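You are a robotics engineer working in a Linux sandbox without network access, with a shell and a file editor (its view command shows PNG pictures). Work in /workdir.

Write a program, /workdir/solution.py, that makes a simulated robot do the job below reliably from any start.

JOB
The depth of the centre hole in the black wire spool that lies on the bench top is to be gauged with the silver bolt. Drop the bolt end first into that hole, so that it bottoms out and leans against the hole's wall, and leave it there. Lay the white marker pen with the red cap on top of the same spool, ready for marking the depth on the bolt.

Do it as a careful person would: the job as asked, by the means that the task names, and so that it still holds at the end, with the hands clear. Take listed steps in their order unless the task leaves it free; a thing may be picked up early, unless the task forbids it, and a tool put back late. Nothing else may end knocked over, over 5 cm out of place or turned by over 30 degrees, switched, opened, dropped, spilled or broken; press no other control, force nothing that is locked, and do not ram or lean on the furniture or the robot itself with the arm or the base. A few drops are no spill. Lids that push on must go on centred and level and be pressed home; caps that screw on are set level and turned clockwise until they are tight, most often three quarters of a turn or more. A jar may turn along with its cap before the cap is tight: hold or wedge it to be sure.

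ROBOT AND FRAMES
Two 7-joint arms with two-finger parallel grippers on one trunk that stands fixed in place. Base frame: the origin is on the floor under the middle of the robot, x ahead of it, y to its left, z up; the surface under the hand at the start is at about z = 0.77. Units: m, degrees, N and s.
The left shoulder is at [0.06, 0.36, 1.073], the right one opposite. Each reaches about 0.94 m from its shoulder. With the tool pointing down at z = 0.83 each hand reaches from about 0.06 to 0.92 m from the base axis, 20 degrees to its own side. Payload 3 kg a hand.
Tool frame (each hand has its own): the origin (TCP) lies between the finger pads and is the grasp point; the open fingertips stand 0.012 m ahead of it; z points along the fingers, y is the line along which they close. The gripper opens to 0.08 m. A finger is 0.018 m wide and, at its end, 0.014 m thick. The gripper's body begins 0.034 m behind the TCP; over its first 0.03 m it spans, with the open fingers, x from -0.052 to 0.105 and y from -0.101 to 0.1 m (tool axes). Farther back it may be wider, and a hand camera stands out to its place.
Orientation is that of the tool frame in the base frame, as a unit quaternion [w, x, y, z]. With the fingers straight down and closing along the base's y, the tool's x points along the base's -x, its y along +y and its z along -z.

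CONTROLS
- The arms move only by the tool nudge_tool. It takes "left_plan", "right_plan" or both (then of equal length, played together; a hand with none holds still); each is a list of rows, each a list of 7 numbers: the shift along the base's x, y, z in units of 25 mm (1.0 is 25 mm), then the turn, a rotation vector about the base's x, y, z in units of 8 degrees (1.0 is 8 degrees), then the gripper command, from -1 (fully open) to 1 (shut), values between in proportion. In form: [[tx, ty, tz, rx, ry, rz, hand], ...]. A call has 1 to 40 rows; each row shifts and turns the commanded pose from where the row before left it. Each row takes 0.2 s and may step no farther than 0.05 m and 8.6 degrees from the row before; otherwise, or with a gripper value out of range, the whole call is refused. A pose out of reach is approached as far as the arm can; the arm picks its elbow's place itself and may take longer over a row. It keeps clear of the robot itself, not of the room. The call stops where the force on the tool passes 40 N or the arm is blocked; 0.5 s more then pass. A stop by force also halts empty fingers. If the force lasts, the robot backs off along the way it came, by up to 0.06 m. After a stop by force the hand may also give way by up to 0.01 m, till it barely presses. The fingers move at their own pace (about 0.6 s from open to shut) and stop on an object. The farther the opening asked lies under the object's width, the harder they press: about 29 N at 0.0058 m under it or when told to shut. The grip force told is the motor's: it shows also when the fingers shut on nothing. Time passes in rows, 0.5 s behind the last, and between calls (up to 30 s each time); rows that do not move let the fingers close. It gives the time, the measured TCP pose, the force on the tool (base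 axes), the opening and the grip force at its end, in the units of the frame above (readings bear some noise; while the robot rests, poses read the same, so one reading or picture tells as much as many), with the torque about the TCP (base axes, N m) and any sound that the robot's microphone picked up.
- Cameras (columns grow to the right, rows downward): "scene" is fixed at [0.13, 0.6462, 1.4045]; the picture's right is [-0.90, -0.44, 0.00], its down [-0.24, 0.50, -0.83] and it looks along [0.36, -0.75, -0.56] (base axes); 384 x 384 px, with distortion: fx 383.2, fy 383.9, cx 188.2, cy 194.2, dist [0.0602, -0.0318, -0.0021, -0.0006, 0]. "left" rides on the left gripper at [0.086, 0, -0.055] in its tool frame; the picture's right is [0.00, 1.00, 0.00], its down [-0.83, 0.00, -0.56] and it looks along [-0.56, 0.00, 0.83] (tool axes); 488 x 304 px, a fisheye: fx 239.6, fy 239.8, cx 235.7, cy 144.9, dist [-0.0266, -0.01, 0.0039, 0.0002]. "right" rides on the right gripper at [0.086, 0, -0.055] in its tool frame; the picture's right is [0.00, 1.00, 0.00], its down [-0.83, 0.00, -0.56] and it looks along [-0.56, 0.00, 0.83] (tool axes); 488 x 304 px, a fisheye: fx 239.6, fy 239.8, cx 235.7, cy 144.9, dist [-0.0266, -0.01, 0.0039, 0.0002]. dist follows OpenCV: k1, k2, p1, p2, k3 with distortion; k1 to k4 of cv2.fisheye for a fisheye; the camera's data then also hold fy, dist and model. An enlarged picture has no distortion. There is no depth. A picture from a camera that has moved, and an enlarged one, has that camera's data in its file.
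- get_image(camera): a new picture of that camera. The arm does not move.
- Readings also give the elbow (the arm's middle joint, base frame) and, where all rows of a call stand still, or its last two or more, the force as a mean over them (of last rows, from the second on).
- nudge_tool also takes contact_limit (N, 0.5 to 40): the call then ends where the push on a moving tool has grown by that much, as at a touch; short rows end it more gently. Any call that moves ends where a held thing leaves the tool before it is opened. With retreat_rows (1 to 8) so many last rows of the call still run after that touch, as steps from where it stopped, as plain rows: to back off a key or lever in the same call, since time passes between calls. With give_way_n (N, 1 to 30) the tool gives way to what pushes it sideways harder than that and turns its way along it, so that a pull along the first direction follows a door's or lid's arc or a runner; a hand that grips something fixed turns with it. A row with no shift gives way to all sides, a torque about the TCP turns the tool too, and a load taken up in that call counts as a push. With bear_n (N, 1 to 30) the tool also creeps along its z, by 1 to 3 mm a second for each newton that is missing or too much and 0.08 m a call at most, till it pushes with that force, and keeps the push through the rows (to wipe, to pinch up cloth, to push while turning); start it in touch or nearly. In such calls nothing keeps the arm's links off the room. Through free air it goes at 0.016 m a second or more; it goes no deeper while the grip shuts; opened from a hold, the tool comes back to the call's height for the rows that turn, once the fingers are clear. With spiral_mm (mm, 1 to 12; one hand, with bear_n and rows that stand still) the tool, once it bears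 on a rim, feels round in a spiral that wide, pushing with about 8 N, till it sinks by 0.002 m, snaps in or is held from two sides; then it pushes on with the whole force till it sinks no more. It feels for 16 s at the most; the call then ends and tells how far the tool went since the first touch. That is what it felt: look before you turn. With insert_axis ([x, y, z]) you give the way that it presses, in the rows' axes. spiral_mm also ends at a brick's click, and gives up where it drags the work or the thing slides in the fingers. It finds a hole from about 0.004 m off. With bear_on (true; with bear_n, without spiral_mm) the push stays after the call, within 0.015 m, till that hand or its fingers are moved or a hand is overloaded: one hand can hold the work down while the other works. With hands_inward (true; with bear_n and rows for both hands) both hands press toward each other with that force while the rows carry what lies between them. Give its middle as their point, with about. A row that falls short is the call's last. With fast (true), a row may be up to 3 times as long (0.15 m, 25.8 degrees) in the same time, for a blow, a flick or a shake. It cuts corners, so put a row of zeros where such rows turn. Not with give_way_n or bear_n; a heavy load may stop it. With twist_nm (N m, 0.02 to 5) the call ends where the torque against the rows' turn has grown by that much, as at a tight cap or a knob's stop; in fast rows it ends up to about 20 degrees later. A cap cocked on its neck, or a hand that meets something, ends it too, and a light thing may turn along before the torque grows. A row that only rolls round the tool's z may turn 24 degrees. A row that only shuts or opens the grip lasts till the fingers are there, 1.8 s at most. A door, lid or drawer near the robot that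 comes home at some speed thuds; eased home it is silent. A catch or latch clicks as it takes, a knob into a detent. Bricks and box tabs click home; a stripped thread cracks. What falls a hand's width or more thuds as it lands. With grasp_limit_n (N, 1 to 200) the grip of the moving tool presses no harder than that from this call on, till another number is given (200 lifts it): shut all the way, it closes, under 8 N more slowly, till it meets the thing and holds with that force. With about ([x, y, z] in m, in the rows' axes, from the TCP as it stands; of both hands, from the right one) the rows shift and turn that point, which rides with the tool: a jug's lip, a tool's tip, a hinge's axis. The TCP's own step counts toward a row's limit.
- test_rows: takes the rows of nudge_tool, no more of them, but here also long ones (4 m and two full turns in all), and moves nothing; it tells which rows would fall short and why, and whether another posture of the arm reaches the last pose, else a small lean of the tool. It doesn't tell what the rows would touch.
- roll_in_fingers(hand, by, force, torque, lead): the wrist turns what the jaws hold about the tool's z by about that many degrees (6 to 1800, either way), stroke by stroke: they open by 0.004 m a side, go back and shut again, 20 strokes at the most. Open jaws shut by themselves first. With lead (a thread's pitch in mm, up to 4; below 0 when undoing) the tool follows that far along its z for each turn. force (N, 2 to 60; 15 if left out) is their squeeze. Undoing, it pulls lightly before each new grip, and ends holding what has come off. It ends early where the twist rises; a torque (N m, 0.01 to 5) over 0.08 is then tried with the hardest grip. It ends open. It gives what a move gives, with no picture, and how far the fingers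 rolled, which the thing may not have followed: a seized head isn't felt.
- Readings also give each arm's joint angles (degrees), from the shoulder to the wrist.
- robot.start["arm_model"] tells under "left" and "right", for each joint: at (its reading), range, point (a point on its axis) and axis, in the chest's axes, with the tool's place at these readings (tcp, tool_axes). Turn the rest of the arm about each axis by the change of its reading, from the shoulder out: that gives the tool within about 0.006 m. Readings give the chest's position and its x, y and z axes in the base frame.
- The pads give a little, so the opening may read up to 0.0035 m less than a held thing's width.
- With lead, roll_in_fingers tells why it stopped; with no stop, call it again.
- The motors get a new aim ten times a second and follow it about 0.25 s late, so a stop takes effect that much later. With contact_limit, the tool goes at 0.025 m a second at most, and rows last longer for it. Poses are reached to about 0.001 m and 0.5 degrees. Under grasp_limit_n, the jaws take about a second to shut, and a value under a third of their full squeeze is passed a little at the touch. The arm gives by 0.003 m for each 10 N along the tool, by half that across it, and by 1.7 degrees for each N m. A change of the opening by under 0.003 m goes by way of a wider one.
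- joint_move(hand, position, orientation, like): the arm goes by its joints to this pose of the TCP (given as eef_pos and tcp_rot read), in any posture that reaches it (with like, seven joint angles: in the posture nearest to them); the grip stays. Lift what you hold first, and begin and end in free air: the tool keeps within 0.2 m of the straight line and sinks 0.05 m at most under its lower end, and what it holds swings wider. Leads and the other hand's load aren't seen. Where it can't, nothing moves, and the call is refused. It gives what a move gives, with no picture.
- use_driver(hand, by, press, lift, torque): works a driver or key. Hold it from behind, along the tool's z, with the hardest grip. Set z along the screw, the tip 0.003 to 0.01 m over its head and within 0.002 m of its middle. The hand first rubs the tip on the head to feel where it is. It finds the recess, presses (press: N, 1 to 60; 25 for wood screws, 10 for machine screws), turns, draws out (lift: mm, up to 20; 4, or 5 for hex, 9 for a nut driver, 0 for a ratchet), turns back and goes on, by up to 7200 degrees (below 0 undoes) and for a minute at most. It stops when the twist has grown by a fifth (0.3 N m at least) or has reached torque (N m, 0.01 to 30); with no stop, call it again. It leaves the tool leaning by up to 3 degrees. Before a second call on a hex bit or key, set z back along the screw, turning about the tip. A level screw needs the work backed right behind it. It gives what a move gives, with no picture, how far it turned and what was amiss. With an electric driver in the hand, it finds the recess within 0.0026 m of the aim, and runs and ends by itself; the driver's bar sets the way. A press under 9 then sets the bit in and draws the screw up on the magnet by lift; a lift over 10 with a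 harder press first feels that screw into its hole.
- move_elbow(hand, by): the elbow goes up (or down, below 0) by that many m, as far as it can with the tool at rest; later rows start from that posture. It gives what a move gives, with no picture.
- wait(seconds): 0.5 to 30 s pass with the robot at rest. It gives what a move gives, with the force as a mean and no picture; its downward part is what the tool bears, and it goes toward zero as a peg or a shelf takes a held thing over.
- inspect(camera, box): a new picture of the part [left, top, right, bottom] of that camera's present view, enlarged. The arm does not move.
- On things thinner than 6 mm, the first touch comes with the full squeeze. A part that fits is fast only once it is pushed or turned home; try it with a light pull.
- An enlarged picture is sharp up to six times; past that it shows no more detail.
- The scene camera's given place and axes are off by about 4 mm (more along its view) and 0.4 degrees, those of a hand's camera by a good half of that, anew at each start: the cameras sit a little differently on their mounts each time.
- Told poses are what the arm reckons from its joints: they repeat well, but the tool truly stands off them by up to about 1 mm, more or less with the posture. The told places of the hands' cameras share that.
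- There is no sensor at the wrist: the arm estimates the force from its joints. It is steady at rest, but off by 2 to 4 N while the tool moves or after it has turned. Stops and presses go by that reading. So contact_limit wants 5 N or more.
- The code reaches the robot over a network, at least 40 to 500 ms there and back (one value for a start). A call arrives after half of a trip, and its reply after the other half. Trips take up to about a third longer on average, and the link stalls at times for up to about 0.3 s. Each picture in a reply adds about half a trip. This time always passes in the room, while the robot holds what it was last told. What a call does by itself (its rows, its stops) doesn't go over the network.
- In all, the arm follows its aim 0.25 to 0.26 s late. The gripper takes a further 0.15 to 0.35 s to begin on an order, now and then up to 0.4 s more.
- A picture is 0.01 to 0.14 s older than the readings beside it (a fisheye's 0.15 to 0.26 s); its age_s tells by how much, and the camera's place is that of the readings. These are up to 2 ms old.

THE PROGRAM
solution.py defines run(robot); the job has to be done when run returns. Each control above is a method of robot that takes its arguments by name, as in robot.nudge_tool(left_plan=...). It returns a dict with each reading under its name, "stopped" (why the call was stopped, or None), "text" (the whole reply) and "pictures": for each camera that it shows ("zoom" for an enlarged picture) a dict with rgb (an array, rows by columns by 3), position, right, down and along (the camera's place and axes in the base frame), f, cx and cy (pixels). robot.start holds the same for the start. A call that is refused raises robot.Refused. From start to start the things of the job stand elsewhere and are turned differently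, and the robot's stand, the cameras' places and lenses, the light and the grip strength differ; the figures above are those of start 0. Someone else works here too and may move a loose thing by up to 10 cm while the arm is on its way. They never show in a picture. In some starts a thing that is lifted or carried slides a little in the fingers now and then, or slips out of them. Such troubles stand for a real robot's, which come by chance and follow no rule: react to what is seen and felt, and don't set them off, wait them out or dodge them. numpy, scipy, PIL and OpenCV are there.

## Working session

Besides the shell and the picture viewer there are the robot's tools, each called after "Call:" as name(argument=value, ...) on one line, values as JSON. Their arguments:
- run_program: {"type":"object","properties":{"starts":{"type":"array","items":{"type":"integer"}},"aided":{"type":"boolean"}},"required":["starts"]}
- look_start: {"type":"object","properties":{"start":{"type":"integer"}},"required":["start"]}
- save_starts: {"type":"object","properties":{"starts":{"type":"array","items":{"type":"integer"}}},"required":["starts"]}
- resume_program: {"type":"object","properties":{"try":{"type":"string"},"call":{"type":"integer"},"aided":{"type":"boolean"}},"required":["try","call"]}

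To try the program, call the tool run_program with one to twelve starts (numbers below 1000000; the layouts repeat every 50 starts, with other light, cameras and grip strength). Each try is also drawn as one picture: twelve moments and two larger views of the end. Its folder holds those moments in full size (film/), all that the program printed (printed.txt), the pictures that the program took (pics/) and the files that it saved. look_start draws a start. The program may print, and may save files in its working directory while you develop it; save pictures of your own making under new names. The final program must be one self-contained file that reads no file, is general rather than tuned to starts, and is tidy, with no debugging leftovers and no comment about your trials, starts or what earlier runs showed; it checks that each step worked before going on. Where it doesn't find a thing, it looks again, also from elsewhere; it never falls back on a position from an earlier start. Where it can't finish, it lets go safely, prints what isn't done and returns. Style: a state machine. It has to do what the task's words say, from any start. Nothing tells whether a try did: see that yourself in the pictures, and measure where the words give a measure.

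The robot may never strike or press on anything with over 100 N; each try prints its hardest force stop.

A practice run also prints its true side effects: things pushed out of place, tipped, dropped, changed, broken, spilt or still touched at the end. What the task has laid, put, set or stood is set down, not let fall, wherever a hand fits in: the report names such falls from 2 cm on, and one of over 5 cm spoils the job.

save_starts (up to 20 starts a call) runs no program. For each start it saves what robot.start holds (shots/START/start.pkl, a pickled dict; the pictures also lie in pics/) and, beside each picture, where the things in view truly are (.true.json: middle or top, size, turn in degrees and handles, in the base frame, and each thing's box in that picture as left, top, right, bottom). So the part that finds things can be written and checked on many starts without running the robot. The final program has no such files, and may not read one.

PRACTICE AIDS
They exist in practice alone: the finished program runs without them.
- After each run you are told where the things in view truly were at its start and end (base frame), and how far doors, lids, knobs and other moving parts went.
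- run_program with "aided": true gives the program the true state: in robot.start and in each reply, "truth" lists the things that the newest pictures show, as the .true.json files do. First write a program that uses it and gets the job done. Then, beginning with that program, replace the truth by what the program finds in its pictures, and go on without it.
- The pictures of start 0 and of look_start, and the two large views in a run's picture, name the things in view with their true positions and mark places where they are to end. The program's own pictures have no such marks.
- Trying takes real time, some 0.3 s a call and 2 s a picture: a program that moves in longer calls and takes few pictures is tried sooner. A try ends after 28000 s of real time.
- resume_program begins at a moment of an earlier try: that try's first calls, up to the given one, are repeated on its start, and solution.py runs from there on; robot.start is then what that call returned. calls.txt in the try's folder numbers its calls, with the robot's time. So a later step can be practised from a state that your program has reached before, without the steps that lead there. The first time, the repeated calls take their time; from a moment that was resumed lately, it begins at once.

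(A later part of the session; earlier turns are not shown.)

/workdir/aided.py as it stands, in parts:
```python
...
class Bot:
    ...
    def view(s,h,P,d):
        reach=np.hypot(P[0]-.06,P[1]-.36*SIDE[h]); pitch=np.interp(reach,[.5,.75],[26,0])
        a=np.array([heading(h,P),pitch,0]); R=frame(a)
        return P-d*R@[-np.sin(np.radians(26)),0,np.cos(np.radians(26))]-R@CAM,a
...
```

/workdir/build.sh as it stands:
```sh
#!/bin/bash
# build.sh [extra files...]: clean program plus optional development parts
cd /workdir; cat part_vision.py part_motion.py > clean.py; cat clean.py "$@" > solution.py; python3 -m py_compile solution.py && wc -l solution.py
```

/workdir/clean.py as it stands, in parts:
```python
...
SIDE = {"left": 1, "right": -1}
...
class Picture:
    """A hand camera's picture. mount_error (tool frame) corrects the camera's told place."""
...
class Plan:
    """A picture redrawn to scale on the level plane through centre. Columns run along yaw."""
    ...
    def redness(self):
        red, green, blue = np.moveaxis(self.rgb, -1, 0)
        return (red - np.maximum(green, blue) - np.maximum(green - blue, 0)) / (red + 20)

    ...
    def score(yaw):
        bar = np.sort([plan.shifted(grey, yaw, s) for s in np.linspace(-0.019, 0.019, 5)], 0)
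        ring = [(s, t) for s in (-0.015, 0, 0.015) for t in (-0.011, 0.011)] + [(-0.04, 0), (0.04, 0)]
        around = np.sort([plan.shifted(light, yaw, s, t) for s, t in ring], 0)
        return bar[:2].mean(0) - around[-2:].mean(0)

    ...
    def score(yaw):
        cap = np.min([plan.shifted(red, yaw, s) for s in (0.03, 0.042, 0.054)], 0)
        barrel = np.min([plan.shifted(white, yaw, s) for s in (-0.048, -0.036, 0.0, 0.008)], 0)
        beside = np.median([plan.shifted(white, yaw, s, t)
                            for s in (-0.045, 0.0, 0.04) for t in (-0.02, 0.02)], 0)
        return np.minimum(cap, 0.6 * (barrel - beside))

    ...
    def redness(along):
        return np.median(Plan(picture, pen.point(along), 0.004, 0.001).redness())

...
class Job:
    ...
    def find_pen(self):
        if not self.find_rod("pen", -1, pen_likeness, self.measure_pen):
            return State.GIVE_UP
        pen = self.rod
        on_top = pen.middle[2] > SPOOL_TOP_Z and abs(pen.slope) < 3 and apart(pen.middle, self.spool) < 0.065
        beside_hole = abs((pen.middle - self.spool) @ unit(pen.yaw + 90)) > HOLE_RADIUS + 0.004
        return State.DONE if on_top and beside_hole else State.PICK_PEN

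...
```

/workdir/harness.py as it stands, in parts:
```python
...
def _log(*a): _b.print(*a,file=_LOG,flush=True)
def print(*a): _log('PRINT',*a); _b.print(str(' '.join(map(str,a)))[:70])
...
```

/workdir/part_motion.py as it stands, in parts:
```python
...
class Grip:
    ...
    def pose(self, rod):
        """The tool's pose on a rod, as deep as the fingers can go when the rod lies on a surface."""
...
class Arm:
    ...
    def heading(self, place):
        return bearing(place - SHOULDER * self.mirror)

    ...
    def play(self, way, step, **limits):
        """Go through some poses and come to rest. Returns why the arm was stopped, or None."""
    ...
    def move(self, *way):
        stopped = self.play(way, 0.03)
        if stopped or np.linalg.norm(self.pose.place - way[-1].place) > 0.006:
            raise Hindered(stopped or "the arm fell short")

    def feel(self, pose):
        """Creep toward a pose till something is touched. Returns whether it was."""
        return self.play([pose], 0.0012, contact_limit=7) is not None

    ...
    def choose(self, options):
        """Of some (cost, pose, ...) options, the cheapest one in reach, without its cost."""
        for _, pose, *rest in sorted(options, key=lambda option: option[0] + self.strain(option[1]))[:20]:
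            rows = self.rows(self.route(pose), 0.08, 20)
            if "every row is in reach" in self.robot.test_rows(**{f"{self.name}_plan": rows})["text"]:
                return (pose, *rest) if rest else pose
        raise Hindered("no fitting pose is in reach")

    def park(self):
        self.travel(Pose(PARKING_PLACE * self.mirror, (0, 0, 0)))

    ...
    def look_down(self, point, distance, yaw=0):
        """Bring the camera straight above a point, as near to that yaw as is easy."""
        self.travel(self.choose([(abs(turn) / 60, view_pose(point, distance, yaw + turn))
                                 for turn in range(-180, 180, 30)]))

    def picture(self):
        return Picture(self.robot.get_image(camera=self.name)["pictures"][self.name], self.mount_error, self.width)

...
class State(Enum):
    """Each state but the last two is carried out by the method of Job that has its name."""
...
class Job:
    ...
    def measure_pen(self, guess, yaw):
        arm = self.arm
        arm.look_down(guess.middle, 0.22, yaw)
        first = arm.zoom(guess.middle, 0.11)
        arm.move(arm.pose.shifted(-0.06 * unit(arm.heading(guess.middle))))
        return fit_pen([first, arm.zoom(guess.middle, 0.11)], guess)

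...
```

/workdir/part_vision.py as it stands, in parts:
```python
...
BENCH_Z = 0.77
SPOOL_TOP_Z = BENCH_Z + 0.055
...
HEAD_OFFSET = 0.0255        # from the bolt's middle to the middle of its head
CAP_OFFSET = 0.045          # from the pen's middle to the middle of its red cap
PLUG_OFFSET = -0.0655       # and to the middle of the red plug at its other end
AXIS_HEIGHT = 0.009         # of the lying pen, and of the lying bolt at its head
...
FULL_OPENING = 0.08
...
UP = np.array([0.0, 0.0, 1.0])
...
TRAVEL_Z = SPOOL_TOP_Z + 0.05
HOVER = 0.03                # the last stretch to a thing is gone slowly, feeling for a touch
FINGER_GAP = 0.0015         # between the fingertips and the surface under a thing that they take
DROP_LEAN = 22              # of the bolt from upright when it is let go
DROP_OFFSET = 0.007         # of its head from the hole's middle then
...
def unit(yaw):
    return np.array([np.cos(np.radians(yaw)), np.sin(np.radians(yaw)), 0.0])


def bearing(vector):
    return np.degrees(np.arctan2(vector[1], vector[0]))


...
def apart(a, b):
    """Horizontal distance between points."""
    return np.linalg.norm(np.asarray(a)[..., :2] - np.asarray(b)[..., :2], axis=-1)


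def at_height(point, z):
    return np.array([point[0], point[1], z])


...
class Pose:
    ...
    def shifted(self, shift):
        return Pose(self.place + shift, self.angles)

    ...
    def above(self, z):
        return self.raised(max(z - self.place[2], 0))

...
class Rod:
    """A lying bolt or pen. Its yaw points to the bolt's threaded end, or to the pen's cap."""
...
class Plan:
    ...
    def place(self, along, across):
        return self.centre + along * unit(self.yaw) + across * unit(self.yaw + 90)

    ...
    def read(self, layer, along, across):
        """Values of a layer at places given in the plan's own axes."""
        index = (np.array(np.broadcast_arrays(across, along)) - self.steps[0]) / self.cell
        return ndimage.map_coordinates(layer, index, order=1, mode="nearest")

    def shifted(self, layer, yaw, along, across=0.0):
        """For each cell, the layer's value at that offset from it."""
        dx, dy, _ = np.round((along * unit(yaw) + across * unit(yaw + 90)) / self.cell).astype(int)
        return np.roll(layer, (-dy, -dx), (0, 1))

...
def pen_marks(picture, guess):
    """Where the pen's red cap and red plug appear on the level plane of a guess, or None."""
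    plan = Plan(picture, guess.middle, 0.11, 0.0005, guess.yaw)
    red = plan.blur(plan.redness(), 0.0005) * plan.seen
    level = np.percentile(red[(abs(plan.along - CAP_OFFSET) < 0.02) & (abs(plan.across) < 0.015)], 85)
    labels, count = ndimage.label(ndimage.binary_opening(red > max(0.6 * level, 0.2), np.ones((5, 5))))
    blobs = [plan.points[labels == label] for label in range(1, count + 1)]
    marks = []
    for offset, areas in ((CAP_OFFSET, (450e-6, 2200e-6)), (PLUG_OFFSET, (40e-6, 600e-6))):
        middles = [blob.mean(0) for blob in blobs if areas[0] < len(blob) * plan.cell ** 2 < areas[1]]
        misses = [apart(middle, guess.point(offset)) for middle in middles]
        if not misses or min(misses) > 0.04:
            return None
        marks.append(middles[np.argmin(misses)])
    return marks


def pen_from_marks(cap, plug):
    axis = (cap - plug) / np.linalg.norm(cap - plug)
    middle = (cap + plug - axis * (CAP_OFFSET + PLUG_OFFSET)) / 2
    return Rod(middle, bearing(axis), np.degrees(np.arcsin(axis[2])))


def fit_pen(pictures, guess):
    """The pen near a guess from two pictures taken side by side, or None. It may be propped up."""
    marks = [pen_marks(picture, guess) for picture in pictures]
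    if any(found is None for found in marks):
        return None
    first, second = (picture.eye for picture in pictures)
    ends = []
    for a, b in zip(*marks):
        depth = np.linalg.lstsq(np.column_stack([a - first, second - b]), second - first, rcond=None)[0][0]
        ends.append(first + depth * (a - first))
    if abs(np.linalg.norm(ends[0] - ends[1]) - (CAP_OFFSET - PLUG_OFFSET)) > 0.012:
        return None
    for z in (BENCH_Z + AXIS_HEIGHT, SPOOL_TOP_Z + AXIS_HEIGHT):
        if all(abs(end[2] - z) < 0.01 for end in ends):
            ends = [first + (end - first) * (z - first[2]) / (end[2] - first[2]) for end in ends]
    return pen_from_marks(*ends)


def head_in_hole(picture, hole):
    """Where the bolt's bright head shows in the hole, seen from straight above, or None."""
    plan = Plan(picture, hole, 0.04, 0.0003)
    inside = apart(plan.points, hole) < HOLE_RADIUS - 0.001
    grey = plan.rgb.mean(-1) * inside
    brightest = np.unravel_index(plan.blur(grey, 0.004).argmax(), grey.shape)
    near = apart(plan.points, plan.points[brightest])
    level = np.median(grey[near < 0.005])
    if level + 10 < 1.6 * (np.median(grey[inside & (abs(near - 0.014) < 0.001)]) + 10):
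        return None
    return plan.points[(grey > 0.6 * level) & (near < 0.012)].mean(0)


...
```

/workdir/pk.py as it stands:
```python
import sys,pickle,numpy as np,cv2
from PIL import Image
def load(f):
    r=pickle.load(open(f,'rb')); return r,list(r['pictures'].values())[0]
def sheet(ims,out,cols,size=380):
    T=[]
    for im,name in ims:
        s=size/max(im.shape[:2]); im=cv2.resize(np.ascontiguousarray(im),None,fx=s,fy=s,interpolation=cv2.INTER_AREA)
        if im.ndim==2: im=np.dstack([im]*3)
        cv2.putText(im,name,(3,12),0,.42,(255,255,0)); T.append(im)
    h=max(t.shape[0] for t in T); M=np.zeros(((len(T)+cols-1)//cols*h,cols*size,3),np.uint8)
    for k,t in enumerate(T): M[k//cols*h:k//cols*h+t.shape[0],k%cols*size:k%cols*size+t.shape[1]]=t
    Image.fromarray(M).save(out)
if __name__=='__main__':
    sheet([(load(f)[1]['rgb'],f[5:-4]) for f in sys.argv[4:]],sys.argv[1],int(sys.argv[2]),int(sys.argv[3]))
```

View /workdir/runs/008_start0/film.png

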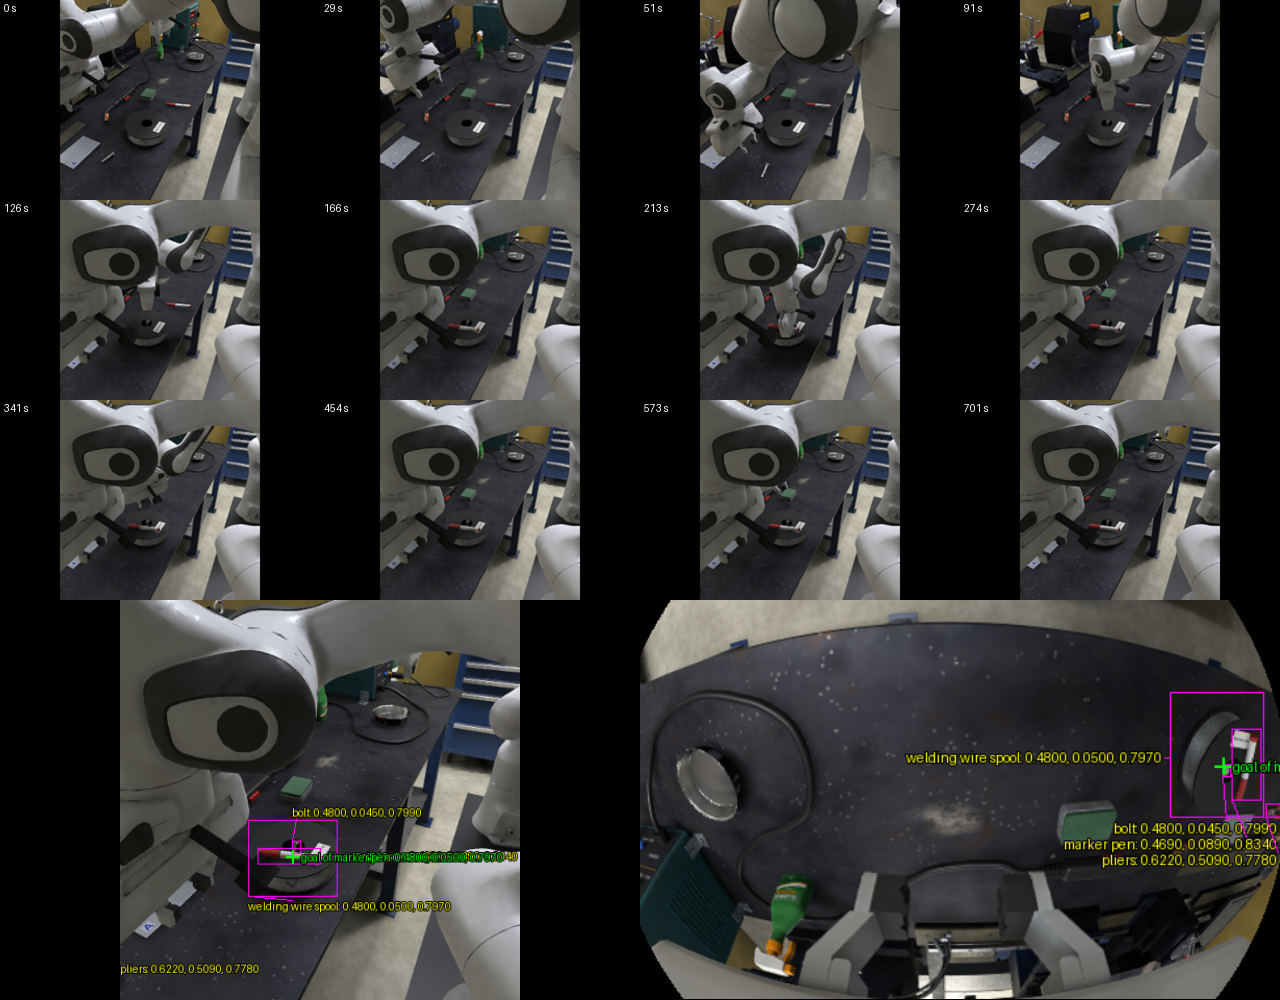

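```bash
cd /workdir && cat > tv.py <<'EOF'
import sys,glob,pickle,json,time
from clean import *
import clean as V
from pk import sheet
def things(r):
    t=r.get('truth') or []
    return {x['name']:x for x in (t['things'] if isinstance(t,dict) else t)}
def load(f):
    r=pickle.load(open(f,'rb')); c,d=list(r['pictures'].items())[0]
    st=r['st']; h=min(SIDE,key=lambda h:np.linalg.norm(np.array(st[h+'_eef_pos'])-d['position']))
    T=dict(r.get('allT',{})); T.update(things(st)); T.update(things(r))
    p=Picture(d,r.get('mount',np.zeros(3)),opening=st[h+'_gripper_width']); p.kind=c; p.spool=r.get('spool')
    return p,T,h
SP='welding wire spool'
def spy():
    old=Plan.peaks; L=[]
    def peaks(s,score,least,count):
        c=old(s,score,least,count); L.append([(round(float(score[k]),2),s.points[k]) for k in old(s,score,-9,3)]); return c
    Plan.peaks=peaks; return L
EOF
cat > t8.py <<'EOF'
from tv import *
ims=[]
fs=[f for f in sorted(glob.glob('runs/008_start0/*find_pen.pkl')) if load(f)[0].kind=='zoom'][:4]+[f for f in sorted(glob.glob('runs/008_start7/*find_pen.pkl')) if load(f)[0].kind=='zoom'][:2]
for f in fs:
    p,T,h=load(f); t=T['marker pen']; plan=Plan(p,np.array(t['centre']),.08,.0003,t['yaw']); k=abs(plan.steps)<.022
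    ims+=[(plan.rgb[k].astype(np.uint8),f[9:-4]),(np.clip(plan.redness()[k]*400,0,255).astype(np.uint8),'')]
sheet(ims,'m1.png',2,600)
EOF
python3 t8.py
```

```text
(no output)
```

View /workdir/m1.png

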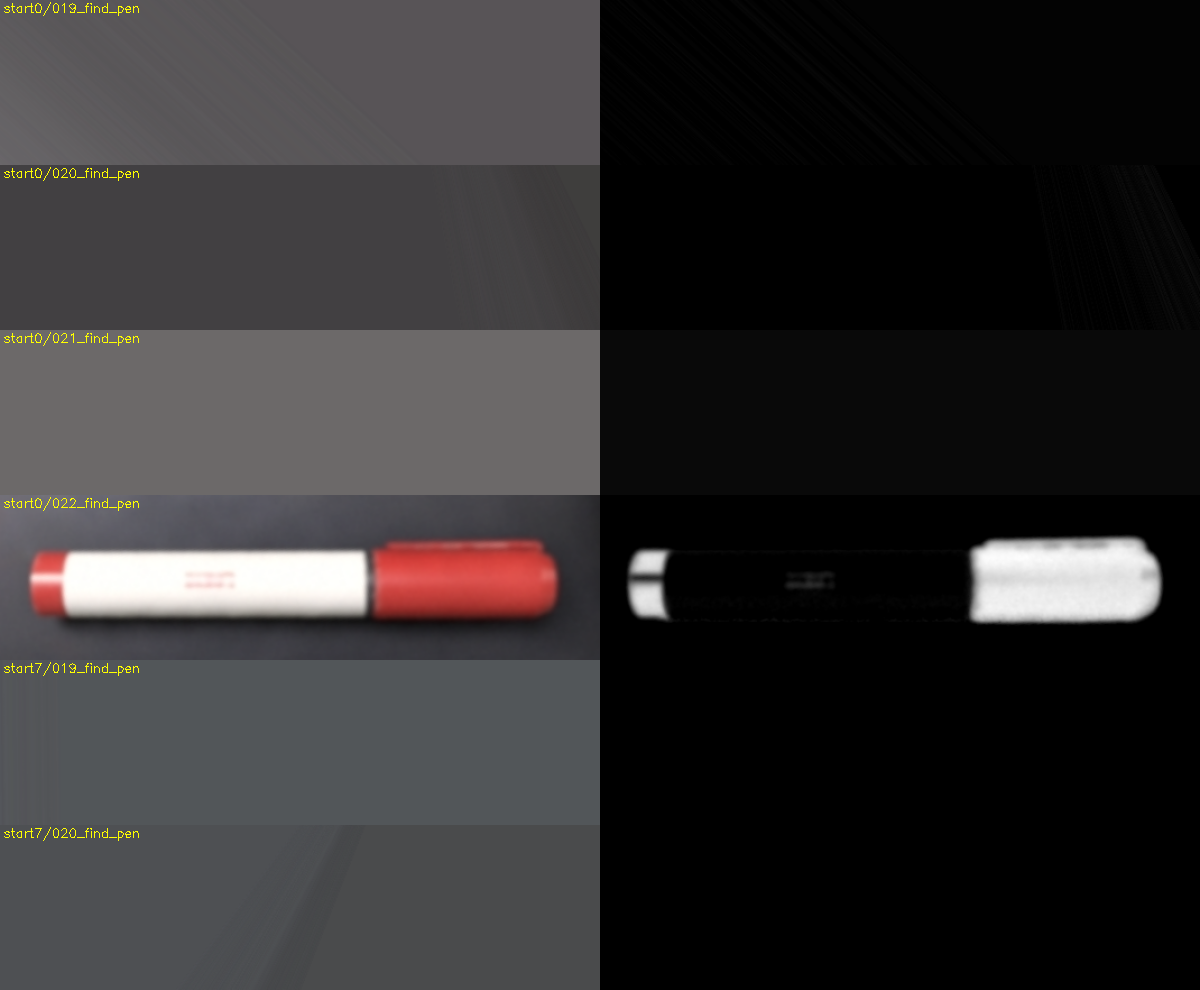

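```bash
cd /workdir && python3 - <<'EOF'
s=open('part_vision.py').read()
s=s.replace('''    labels, count = ndimage.label(ndimage.binary_opening(red > max(0.6 * level, 0.2), np.ones((5, 5))))
    blobs''','''    mask = ndimage.binary_opening(red > max(0.5 * level, 0.2), np.ones((3, 3)))
    labels, count = ndimage.label(ndimage.binary_closing(mask, np.ones((17, 3))))    # bridges highlights
    blobs''')
open('part_vision.py','w').write(s)
EOF
./build.sh harness.py
cat > t8.py <<'EOF'
from tv import *
for d in sorted(glob.glob(f'runs/{sys.argv[1]}*')):
    L=[load(f) for f in sorted(glob.glob(d+'/*find_pen.pkl'))]; o=d[5:]
    for (a,T,h),(b,_,_) in zip(L,L[1:]):
        if a.kind==b.kind=='zoom' and abs(a.axes-b.axes).max()<.02:
            t=T['marker pen']; r=Rod(np.array(t['centre']),t['yaw'])
            if apart(a.eye,r.middle)>.03: continue
            m=[pen_marks(p,r) for p in(a,b)]
            if None in m: o+=' None'; continue
            z=[]
            for u,v in zip(*m):
                k=np.linalg.lstsq(np.column_stack([u-a.eye,b.eye-v]),b.eye-a.eye,rcond=None)[0][0]; z.append((a.eye+k*(u-a.eye))[2]-r.middle[2])
            e=(np.array(m[0])-r.middle)*1e3
            o+=f" [z {z[0]*1e3:.0f},{z[1]*1e3:.0f} a {e[0]@unit(r.yaw):.0f},{e[1]@unit(r.yaw):.0f} c {e[0]@unit(r.yaw+90):.0f},{e[1]@unit(r.yaw+90):.0f}]"
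    print(o)
EOF
python3 t8.py 008
```

```text
946 solution.py
008_start0 [z 4,7 a 44,-67 c 1,2] [z -14,10 a 43,-69 c 1,2] [z -16,6 a 43,-68 c 1,2] [z -29,6 a 43,-68 c 1,2] [z -11,6 a 43,-69 c 1,2] [z -20,7 a 43,-68 c 1,2] [z -13,7 a 43,-68 c 1,2] [z -19,6 a 44,-68 c 1,2] [z -11,5 a 44,-68 c 1,2] [z -23,5 a 44,-68 c 1,2] [z -17,5 a 44,-68 c 1,2] [z -24,6 a 43,-68 c 2,2] [z -22,5 a 43,-68 c 2,2] [z -13,5 a 43,-68 c 2,2] [z -14,5 a 43,-68 c 2,2]
008_start7 [z 4,4 a 44,-67 c -1,1] [z -6,1 a 44,-67 c 1,0]
```

```bash
cd /workdir && python3 - <<'EOF'
s=open('part_vision.py').read()
s=s.replace("CAP_OFFSET = 0.045 ","CAP_OFFSET = 0.043 ").replace("PLUG_OFFSET = -0.0655 ","PLUG_OFFSET = -0.066  ")
a=s.index("def pen_from_marks"); b=s.index("def head_in_hole")
s=s[:a]+'''def fit_pen(pictures, guess):
    """The pen near a guess from two pictures taken side by side, or None. It may be propped up."""
    marks = [pen_marks(picture, guess) for picture in pictures]
    if any(found is None for found in marks):
        return None
    first, second = (picture.eye for picture in pictures)
    ends = []
    for a, b in zip(*marks):
        depth = np.linalg.lstsq(np.column_stack([a - first, second - b]), second - first, rcond=None)[0][0]
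        ends.append(first + depth * (a - first) - AXIS_HEIGHT / 2 * UP)     # the axis is under what shows
    if abs(np.linalg.norm(ends[0] - ends[1]) - (CAP_OFFSET - PLUG_OFFSET)) > 0.012:
        return None
    for z in (BENCH_Z + AXIS_HEIGHT, SPOOL_TOP_Z + AXIS_HEIGHT):
        if all(abs(end[2] - z) < 0.012 for end in ends):
            ends = [at_height(end, z) for end in ends]
    cap, plug = ends
    axis = (cap - plug) / np.linalg.norm(cap - plug)
    middle = (cap + plug - axis * (CAP_OFFSET + PLUG_OFFSET)) / 2
    return Rod(middle, bearing(axis), np.degrees(np.arcsin(axis[2])))


'''+s[b:]
s=s.replace("FINGER_GAP = 0.0015 ","FINGER_GAP = 0.002  ")
open('part_vision.py','w').write(s)
s=open('part_motion.py').read()
s=s.replace('''        arm.move(arm.pose.shifted(-0.06 * unit(arm.heading(guess.middle))))
''','''        arm.move(arm.choose([(0, arm.pose.shifted(way * arm.pose.axes[:, 1])) for way in (0.07, -0.07)]))
''')
s=s.replace('''    def park(self):
''','''    def withdraw(self):
        """Rise clear of things. Empty fingers then open wide, out of the camera's view."""
        if self.pose.place[2] < TRAVEL_Z:
            self.move(self.pose.above(TRAVEL_Z))
        if not self.loaded:
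            self.opening = FULL_OPENING

    def park(self):
        self.withdraw()
''')
s=s.replace('''as near to that yaw as is easy."""
''','''as near to that yaw as is easy."""
        self.withdraw()
''')
s=s.replace("self.play([pose], 0.0012, contact_limit=7)","self.play([pose], 0.001, contact_limit=7)")
open('part_motion.py','w').write(s)
EOF
cat > x_upright.py <<'EOF'
DROP_LEAN=1; DROP_OFFSET=float(np.random.default_rng().choice([0.0,.008,.013]))
def _prelude(job,rec):
    job.find_pen=lambda:State.DONE
    job.find_pen.__name__='stub'
    _log('OFFSET',DROP_OFFSET)
    n=[0]
    def lean(*a): n[0]+=1; return 0 if n[0]==1 else 20
    globals()['bolt_lean']=lean
EOF
./build.sh harness.py
cat > lg.py <<'EOF'
import sys,glob,re
for d in sorted(glob.glob(f'runs/{sys.argv[1]}_*'),key=lambda s:int(s.split('start')[1])):
    o=d[9:]+': '
    for l in open(d+'/log.txt'):
        w=l.split()
        if not w: continue
        if w[0]=='=>':
            if w[1] in('find_bolt','find_pen') and 'ERR' in l: o+=f"{w[1][5:]}({','.join(w[-7::2])}) "
            elif w[1]=='check_bolt': o+='H'+(l.split('head ')[1].split()[0])+(f"/rc{w[-3]}/z{w[-1]} " if 'rc' in l and 'None' not in l else ' ')
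            elif w[1].startswith('pick') and w[2] not in('FIND_BOLT','FIND_PEN'): o+='G['+','.join(re.findall(r'=(-?[\d.]+)',l)[:6])+'] '
            elif w[1] not in('find_spool','park'): o+=w[1]+' '
        elif w[0]=='PRINT': o+='<'+l[6:50].strip()+'> '
        elif w[0]=='LEAN': o+='L'+w[1]+' '
        elif w[0]=='test': o+='t '
        elif 'stopped' in l: o+='STOP40 ' if '40 N' in l else 's '
        elif 'Error' in l: o+=l
    print(o)
EOF
```

```text
952 solution.py
```

Call:
run_program(starts=[0,1,3,5,15,21,28,29,31,43,47,49], aided=true)

```text
start 0: the program ran to its end; ended at 207 s after 104 calls; force stops 0; side effects: none; picture: runs/009_start0/film.png
truly, at the start (base frame, m): bolt middle [0.548, 0.254, 0.779], turned 70.0 degrees; welding wire spool middle [0.48, 0.05, 0.797], turned -90.0 degrees; marker pen middle [0.42, -0.208, 0.779], turned 17.0 degrees; aluminium test plate middle [0.68, 0.275, 0.773], turned -92.0 degrees; abrasive sponge middle [0.615, -0.22, 0.786]; wire brush middle [0.725, 0.5, 0.79], turned -86.0 degrees; pliers middle [0.622, 0.509, 0.778], turned -94.0 degrees; gas nozzle middle [0.7, 0.062, 0.788], turned -145.0 degrees; rusty steel flat bar middle [0.8, 0.365, 0.772], turned -90.0 degrees; front push clamp lever middle [0.927, 0.143, 0.969], turned to -0.0 degrees (shut 0.0, open 72.0); torch trigger middle [0.707, -0.133, 0.788], slid to -0.0 (shut 0.0, open 0.005); welding torch middle [0.711, -0.101, 0.788], turned -145.0 degrees; front push clamp link middle [0.939, 0.143, 0.938], turned to -0.0 degrees (shut 0.0, open 36.0)
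truly, at the end (base frame, m): bolt middle [0.479, 0.047, 0.799], turned 92.0 degrees; welding wire spool middle [0.48, 0.05, 0.797], turned -90.0 degrees; marker pen middle [0.468, 0.09, 0.834], turned 15.0 degrees; pliers middle [0.622, 0.509, 0.778], turned -94.0 degrees
truly, parts that move: front push clamp lever turns from 0 (shut) to 72 (open) degrees: -0 at the start, -0 to -0 on the way, -0 at the end; torch trigger slides from 0 (shut) to 5 (open) mm: -0 at the start, -0 to -0 on the way, -0 at the end; front push clamp link turns from 0 (shut) to 36 (open) degrees: -0 at the start, -0 to -0 on the way, -0 at the end; arc switch turns from 0 (shut) to 60 (open) degrees: 0 at the start, 0 to 0 on the way, 0 at the end; work lamp switch turns from 0 (shut) to 60 (open) degrees: 60 at the start, 60 to 60 on the way, 60 at the end
The thing to be picked up has moved.
Done: the bolt leans in the hole and the pen lies on the spool.

start 1: the program ran to its end; ended at 218 s after 107 calls; force stops 0; side effects: none; picture: runs/009_start1/film.png
truly, at the start (base frame, m): bolt middle [0.51, 0.447, 0.779], turned 109.0 degrees; welding wire spool middle [0.48, 0.05, 0.797], turned -90.0 degrees; marker pen middle [0.409, -0.105, 0.779], turned 5.0 degrees; abrasive sponge middle [0.615, -0.22, 0.786]; aluminium test plate middle [0.68, 0.275, 0.773], turned -92.0 degrees; torch trigger middle [0.707, -0.133, 0.788], slid to -0.0 (shut 0.0, open 0.005); gas nozzle middle [0.7, 0.062, 0.788], turned -145.0 degrees; pliers middle [0.622, 0.51, 0.778], turned -94.0 degrees; wire brush middle [0.725, 0.5, 0.79], turned -86.0 degrees; welding torch middle [0.711, -0.101, 0.788], turned -145.0 degrees
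truly, at the end (base frame, m): bolt middle [0.481, 0.046, 0.799], turned 89.0 degrees; welding wire spool middle [0.48, 0.05, 0.797], turned -90.0 degrees; marker pen middle [0.479, 0.094, 0.833], turned 0.0 degrees; pliers middle [0.622, 0.51, 0.778], turned -94.0 degrees
truly, parts that move: torch trigger slides from 0 (shut) to 5 (open) mm: -0 at the start, -0 to -0 on the way, -0 at the end; front push clamp lever turns from 0 (shut) to 72 (open) degrees: -0 at the start, -0 to -0 on the way, -0 at the end; arc switch turns from 0 (shut) to 60 (open) degrees: 0 at the start, 0 to 0 on the way, 0 at the end; work lamp switch turns from 0 (shut) to 60 (open) degrees: 60 at the start, 60 to 60 on the way, 60 at the end
The thing to be picked up has moved.
Done: the bolt leans in the hole and the pen lies on the spool.

start 3: the program ran to its end; ended at 203 s after 94 calls; force stops 0; side effects: none; picture: runs/009_start3/film.png
truly, at the start (base frame, m): bolt middle [0.393, 0.323, 0.779], turned -83.0 degrees; welding wire spool middle [0.53, 0.0, 0.797], turned -90.0 degrees; marker pen middle [0.505, -0.258, 0.779], turned 4.0 degrees; abrasive sponge middle [0.665, -0.27, 0.786]; torch trigger middle [0.757, -0.183, 0.788], slid to -0.0 (shut 0.0, open 0.005); welding torch middle [0.761, -0.151, 0.788], turned -145.0 degrees; aluminium test plate middle [0.73, 0.225, 0.773], turned -92.0 degrees; gas nozzle middle [0.75, 0.012, 0.788], turned -145.0 degrees; pliers middle [0.672, 0.46, 0.778], turned -94.0 degrees; wire brush middle [0.775, 0.45, 0.79], turned -86.0 degrees; rusty steel flat bar middle [0.85, 0.315, 0.772], turned -90.0 degrees
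truly, at the end (base frame, m): bolt middle [0.528, -0.003, 0.799], turned 61.0 degrees; welding wire spool middle [0.53, 0.0, 0.797], turned -90.0 degrees; marker pen middle [0.518, 0.041, 0.834], turned 15.0 degrees; pliers middle [0.672, 0.46, 0.778], turned -94.0 degrees
truly, parts that move: torch trigger slides from 0 (shut) to 5 (open) mm: -0 at the start, -0 to -0 on the way, -0 at the end; front push clamp link turns from 0 (shut) to 36 (open) degrees: -0 at the start, -0 to -0 on the way, -0 at the end; arc switch turns from 0 (shut) to 60 (open) degrees: 0 at the start, 0 to 0 on the way, 0 at the end
Done: the bolt leans in the hole and the pen lies on the spool.

start 5: the program ran to its end; ended at 199 s after 104 calls; force stops 0; side effects: none; picture: runs/009_start5/film.png
truly, at the start (base frame, m): bolt middle [0.529, 0.151, 0.779], turned 122.0 degrees; welding wire spool middle [0.52, -0.123, 0.797], turned 3.0 degrees; marker pen middle [0.474, -0.332, 0.779], turned 22.0 degrees; abrasive sponge middle [0.715, -0.32, 0.786]; aluminium test plate middle [0.78, 0.175, 0.773], turned -92.0 degrees
truly, at the end (base frame, m): bolt middle [0.521, -0.121, 0.794], turned 88.0 degrees; welding wire spool middle [0.52, -0.123, 0.797], turned 3.0 degrees; marker pen middle [0.498, -0.088, 0.834], turned 30.0 degrees
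truly, parts that move: torch trigger slides from 0 (shut) to 5 (open) mm: -0 at the start, -0 to -0 on the way, -0 at the end; arc switch turns from 0 (shut) to 60 (open) degrees: 0 at the start, 0 to 0 on the way, 0 at the end
The thing to be picked up has moved.
Done: the bolt leans in the hole and the pen lies on the spool.

start 15: the program ran to its end; ended at 285 s after 117 calls; force stops 0; side effects: none; picture: runs/009_start15/film.png
truly, at the start (base frame, m): bolt middle [0.625, 0.233, 0.779], turned 139.0 degrees; welding wire spool middle [0.58, 0.05, 0.797], turned -90.0 degrees; marker pen middle [0.587, -0.19, 0.779], turned 98.0 degrees; abrasive sponge middle [0.715, -0.22, 0.786]; torch trigger middle [0.807, -0.133, 0.788], slid to -0.0 (shut 0.0, open 0.005); welding torch middle [0.811, -0.101, 0.788], turned -145.0 degrees; gas nozzle middle [0.8, 0.062, 0.788], turned -145.0 degrees; aluminium test plate middle [0.78, 0.275, 0.773], turned -92.0 degrees
truly, at the end (base frame, m): bolt middle [0.581, 0.053, 0.795], turned 103.0 degrees; welding wire spool middle [0.58, 0.05, 0.797], turned -90.0 degrees; marker pen middle [0.539, 0.047, 0.834], turned 90.0 degrees
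truly, parts that move: torch trigger slides from 0 (shut) to 5 (open) mm: -0 at the start, -0 to -0 on the way, -0 at the end; front push clamp lever turns from 0 (shut) to 72 (open) degrees: -0 at the start, -0 to -0 on the way, -0 at the end; front push clamp link turns from 0 (shut) to 36 (open) degrees: -0 at the start, -0 to -0 on the way, -0 at the end
Done: the bolt leans in the hole and the pen lies on the spool.

start 21: the program ran to its end; ended at 333 s after 164 calls; force stops 0; side effects: none; picture: runs/009_start21/film.png
truly, at the start (base frame, m): bolt middle [0.738, 0.062, 0.779], turned 144.0 degrees; welding wire spool middle [0.487, 0.153, 0.797], turned -13.0 degrees; marker pen middle [0.415, -0.301, 0.779], turned 99.0 degrees; abrasive sponge middle [0.665, -0.32, 0.786]; pliers middle [0.672, 0.409, 0.778], turned -94.0 degrees; torch trigger middle [0.757, -0.233, 0.788], slid to -0.0 (shut 0.0, open 0.005); aluminium test plate middle [0.73, 0.175, 0.773], turned -92.0 degrees; gas nozzle middle [0.75, -0.038, 0.788], turned -145.0 degrees; welding torch middle [0.761, -0.201, 0.788], turned -145.0 degrees; wire brush middle [0.775, 0.4, 0.79], turned -86.0 degrees; rusty steel flat bar middle [0.85, 0.265, 0.772], turned -90.0 degrees; arc switch middle [0.738, 0.585, 0.832], turned to 0.0 degrees (shut 0.0, open 60.0)
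truly, at the end (base frame, m): bolt middle [0.487, 0.149, 0.799], turned 69.0 degrees; welding wire spool middle [0.487, 0.153, 0.797], turned -13.0 degrees; marker pen middle [0.531, 0.152, 0.834], turned 90.0 degrees; pliers middle [0.672, 0.409, 0.778], turned -94.0 degrees; abrasive sponge middle [0.665, -0.32, 0.786]
truly, parts that move: torch trigger slides from 0 (shut) to 5 (open) mm: -0 at the start, -0 to -0 on the way, -0 at the end; arc switch turns from 0 (shut) to 60 (open) degrees: 0 at the start, 0 to 0 on the way, 0 at the end; front push clamp lever turns from 0 (shut) to 72 (open) degrees: -0 at the start, -0 to -0 on the way, -0 at the end; front push clamp link turns from 0 (shut) to 36 (open) degrees: -0 at the start, -0 to -0 on the way, -0 at the end
drop_bolt: the held thing slipped out
drop_bolt: the held thing slipped out
Done: the bolt leans in the hole and the pen lies on the spool.

start 28: the program ran to its end; ended at 255 s after 126 calls; force stops 0; side effects: none; picture: runs/009_start28/film.png
truly, at the start (base frame, m): bolt middle [0.467, 0.081, 0.779], turned 7.0 degrees; welding wire spool middle [0.53, -0.05, 0.797], turned -90.0 degrees; marker pen middle [0.492, -0.307, 0.779], turned -168.0 degrees; abrasive sponge middle [0.665, -0.32, 0.786]; torch trigger middle [0.757, -0.233, 0.788], slid to -0.0 (shut 0.0, open 0.005); aluminium test plate middle [0.73, 0.175, 0.773], turned -92.0 degrees; welding torch middle [0.761, -0.201, 0.788], turned -145.0 degrees
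truly, at the end (base frame, m): bolt middle [0.529, -0.054, 0.799], turned 59.0 degrees; welding wire spool middle [0.53, -0.05, 0.797], turned -90.0 degrees; marker pen middle [0.52, -0.006, 0.834], turned -165.0 degrees; pliers middle [0.672, 0.41, 0.778], turned -94.0 degrees; abrasive sponge middle [0.665, -0.32, 0.786]
truly, parts that move: torch trigger slides from 0 (shut) to 5 (open) mm: -0 at the start, -0 to -0 on the way, -0 at the end; front push clamp lever turns from 0 (shut) to 72 (open) degrees: -0 at the start, -0 to -0 on the way, -0 at the end
Done: the bolt leans in the hole and the pen lies on the spool.

start 29: the program ran to its end; ended at 365 s after 191 calls; force stops 0; side effects: none; picture: runs/009_start29/film.png
truly, at the start (base frame, m): bolt middle [0.739, 0.158, 0.779], turned -40.0 degrees; welding wire spool middle [0.58, 0.05, 0.797], turned -90.0 degrees; marker pen middle [0.553, -0.175, 0.779], turned -44.0 degrees; abrasive sponge middle [0.715, -0.22, 0.786]; torch trigger middle [0.807, -0.133, 0.788], slid to -0.0 (shut 0.0, open 0.005); aluminium test plate middle [0.78, 0.275, 0.773], turned -92.0 degrees
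truly, at the end (base frame, m): bolt middle [0.577, 0.044, 0.799], turned 64.0 degrees; welding wire spool middle [0.58, 0.05, 0.797], turned -90.0 degrees; marker pen middle [0.61, 0.078, 0.834], turned -45.0 degrees
truly, parts that move: torch trigger slides from 0 (shut) to 5 (open) mm: -0 at the start, -0 to -0 on the way, -0 at the end; front push clamp lever turns from 0 (shut) to 72 (open) degrees: -0 at the start, -0 to -0 on the way, -0 at the end; front push clamp link turns from 0 (shut) to 36 (open) degrees: -0 at the start, -0 to -0 on the way, -0 at the end
free_bolt: the held thing slipped out
free_bolt: the held thing slipped out
free_bolt: the held thing slipped out
Done: the bolt leans in the hole and the pen lies on the spool.

start 31: the program ran to its end; ended at 411 s after 187 calls; force stops 0; side effects: none; picture: runs/009_start31/film.png
truly, at the start (base frame, m): bolt middle [0.695, 0.087, 0.779], turned -115.0 degrees; welding wire spool middle [0.53, 0.0, 0.797], turned -90.0 degrees; marker pen middle [0.444, -0.222, 0.779], turned 132.0 degrees; aluminium test plate middle [0.73, 0.225, 0.773], turned -92.0 degrees; abrasive sponge middle [0.665, -0.27, 0.786]; gas nozzle middle [0.75, 0.012, 0.788], turned -145.0 degrees; torch trigger middle [0.757, -0.183, 0.788], slid to -0.0 (shut 0.0, open 0.005); welding torch middle [0.761, -0.151, 0.788], turned -145.0 degrees; wire brush middle [0.775, 0.45, 0.79], turned -86.0 degrees; pliers middle [0.672, 0.459, 0.778], turned -94.0 degrees; rusty steel flat bar middle [0.85, 0.315, 0.772], turned -90.0 degrees; front push clamp lever middle [0.977, 0.093, 0.969], turned to -0.0 degrees (shut 0.0, open 72.0)
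truly, at the end (base frame, m): bolt middle [0.53, -0.008, 0.798], turned 55.0 degrees; welding wire spool middle [0.53, 0.0, 0.797], turned -90.0 degrees; marker pen middle [0.563, 0.031, 0.834], turned 135.0 degrees; pliers middle [0.672, 0.459, 0.778], turned -94.0 degrees
truly, parts that move: torch trigger slides from 0 (shut) to 5 (open) mm: -0 at the start, -0 to -0 on the way, -0 at the end; front push clamp lever turns from 0 (shut) to 72 (open) degrees: -0 at the start, -0 to -0 on the way, -0 at the end; front push clamp link turns from 0 (shut) to 36 (open) degrees: -0 at the start, -0 to -0 on the way, -0 at the end; front push clamp plunger slides from 0 (shut) to 35 (open) mm: 0.7 at the start, 0.7 to 0.7 on the way, 0.7 at the end
drop_bolt: the held thing slipped out
drop_bolt: the held thing slipped out
free_bolt: the held thing slipped out
Done: the bolt leans in the hole and the pen lies on the spool.

start 43: the program ran to its end; ended at 274 s after 115 calls; force stops 0; side effects: none; picture: runs/009_start43/film.png
truly, at the start (base frame, m): bolt middle [0.554, 0.124, 0.779], turned -4.0 degrees; welding wire spool middle [0.53, 0.0, 0.797], turned -90.0 degrees; marker pen middle [0.419, -0.186, 0.779], turned -161.0 degrees; aluminium test plate middle [0.73, 0.225, 0.773], turned -92.0 degrees; wire brush middle [0.775, 0.45, 0.79], turned -86.0 degrees; pliers middle [0.672, 0.459, 0.778], turned -94.0 degrees; abrasive sponge middle [0.665, -0.27, 0.786]; rusty steel flat bar middle [0.85, 0.315, 0.772], turned -90.0 degrees; gas nozzle middle [0.75, 0.012, 0.788], turned -145.0 degrees; front push clamp lever middle [0.977, 0.093, 0.969], turned to -0.0 degrees (shut 0.0, open 72.0); torch trigger middle [0.757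, -0.183, 0.788], slid to -0.0 (shut 0.0, open 0.005); welding torch middle [0.761, -0.151, 0.788], turned -145.0 degrees; front push clamp link middle [0.989, 0.093, 0.938], turned to -0.0 degrees (shut 0.0, open 36.0); arc switch middle [0.738, 0.635, 0.832], turned to 0.0 degrees (shut 0.0, open 60.0)
truly, at the end (base frame, m): bolt middle [0.532, -0.004, 0.799], turned 64.0 degrees; welding wire spool middle [0.53, 0.0, 0.797], turned -90.0 degrees; marker pen middle [0.508, 0.039, 0.834], turned -150.0 degrees; pliers middle [0.672, 0.459, 0.778], turned -94.0 degrees
truly, parts that move: front push clamp lever turns from 0 (shut) to 72 (open) degrees: -0 at the start, -0 to -0 on the way, -0 at the end; torch trigger slides from 0 (shut) to 5 (open) mm: -0 at the start, -0 to -0 on the way, -0 at the end; front push clamp link turns from 0 (shut) to 36 (open) degrees: -0 at the start, -0 to -0 on the way, -0 at the end; arc switch turns from 0 (shut) to 60 (open) degrees: 0 at the start, 0 to 0 on the way, 0 at the end; front push clamp plunger slides from 0 (shut) to 35 (open) mm: 0.7 at the start, 0.7 to 0.7 on the way, 0.7 at the end
Done: the bolt leans in the hole and the pen lies on the spool.

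start 47: the program ran to its end; ended at 202 s after 94 calls; force stops 0; side effects: none; picture: runs/009_start47/film.png
truly, at the start (base frame, m): bolt middle [0.439, 0.268, 0.779], turned -130.0 degrees; welding wire spool middle [0.405, 0.017, 0.797], turned 4.0 degrees; marker pen middle [0.408, -0.164, 0.779], turned -8.0 degrees; abrasive sponge middle [0.615, -0.27, 0.786]; torch trigger middle [0.707, -0.183, 0.788], slid to -0.0 (shut 0.0, open 0.005); welding torch middle [0.711, -0.151, 0.788], turned -145.0 degrees; aluminium test plate middle [0.68, 0.225, 0.773], turned -92.0 degrees; pliers middle [0.622, 0.459, 0.778], turned -94.0 degrees; wire brush middle [0.725, 0.45, 0.79], turned -86.0 degrees; gas nozzle middle [0.7, 0.012, 0.788], turned -145.0 degrees; rusty steel flat bar middle [0.8, 0.315, 0.772], turned -90.0 degrees
truly, at the end (base frame, m): bolt middle [0.409, 0.013, 0.799], turned 61.0 degrees; welding wire spool middle [0.405, 0.017, 0.797], turned 4.0 degrees; marker pen middle [0.404, 0.059, 0.834], turned 0.0 degrees; pliers middle [0.622, 0.459, 0.778], turned -94.0 degrees; abrasive sponge middle [0.615, -0.27, 0.786]; arc switch middle [0.688, 0.635, 0.832], turned to 0.0 degrees (shut 0.0, open 60.0)
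truly, parts that move: torch trigger slides from 0 (shut) to 5 (open) mm: -0 at the start, -0 to -0 on the way, -0 at the end; arc switch turns from 0 (shut) to 60 (open) degrees: 0 at the start, 0 to 0 on the way, 0 at the end
Done: the bolt leans in the hole and the pen lies on the spool.

start 49: the program ran to its end; ended at 242 s after 133 calls; force stops 0; side effects: none; picture: runs/009_start49/film.png
truly, at the start (base frame, m): bolt middle [0.372, 0.386, 0.779], turned -58.0 degrees; welding wire spool middle [0.416, -0.05, 0.797], turned -94.0 degrees; marker pen middle [0.375, -0.245, 0.779], turned 173.0 degrees; abrasive sponge middle [0.615, -0.27, 0.786]; torch trigger middle [0.707, -0.183, 0.788], slid to -0.0 (shut 0.0, open 0.005); welding torch middle [0.711, -0.151, 0.788], turned -145.0 degrees; aluminium test plate middle [0.68, 0.225, 0.773], turned -92.0 degrees; gas nozzle middle [0.7, 0.012, 0.788], turned -145.0 degrees; wire brush middle [0.725, 0.45, 0.79], turned -86.0 degrees; pliers middle [0.622, 0.46, 0.778], turned -94.0 degrees; front push clamp lever middle [0.927, 0.093, 0.969], turned to -0.0 degrees (shut 0.0, open 72.0); rusty steel flat bar middle [0.8, 0.315, 0.772], turned -90.0 degrees; front push clamp link middle [0.939, 0.093, 0.938], turned to -0.0 degrees (shut 0.0, open 36.0)
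truly, at the end (base frame, m): bolt middle [0.416, -0.046, 0.795], turned 41.0 degrees; welding wire spool middle [0.416, -0.05, 0.797], turned -93.0 degrees; marker pen middle [0.447, -0.078, 0.833], turned -135.0 degrees; pliers middle [0.622, 0.46, 0.778], turned -94.0 degrees; abrasive sponge middle [0.615, -0.27, 0.786]
truly, parts that move: torch trigger slides from 0 (shut) to 5 (open) mm: -0 at the start, -0 to -0 on the way, -0 at the end; front push clamp lever turns from 0 (shut) to 72 (open) degrees: -0 at the start, -0 to -0 on the way, -0 at the end; front push clamp link turns from 0 (shut) to 36 (open) degrees: -0 at the start, -0 to -0 on the way, -0 at the end; arc switch turns from 0 (shut) to 60 (open) degrees: 0 at the start, 0 to 0 on the way, 0 at the end; work lamp switch turns from 0 (shut) to 60 (open) degrees: 60 at the start, 60 to 60 on the way, 60 at the end
The thing to be picked up has moved.
lay_pen: the held thing slipped out
Done: the bolt leans in the hole and the pen lies on the spool.
```

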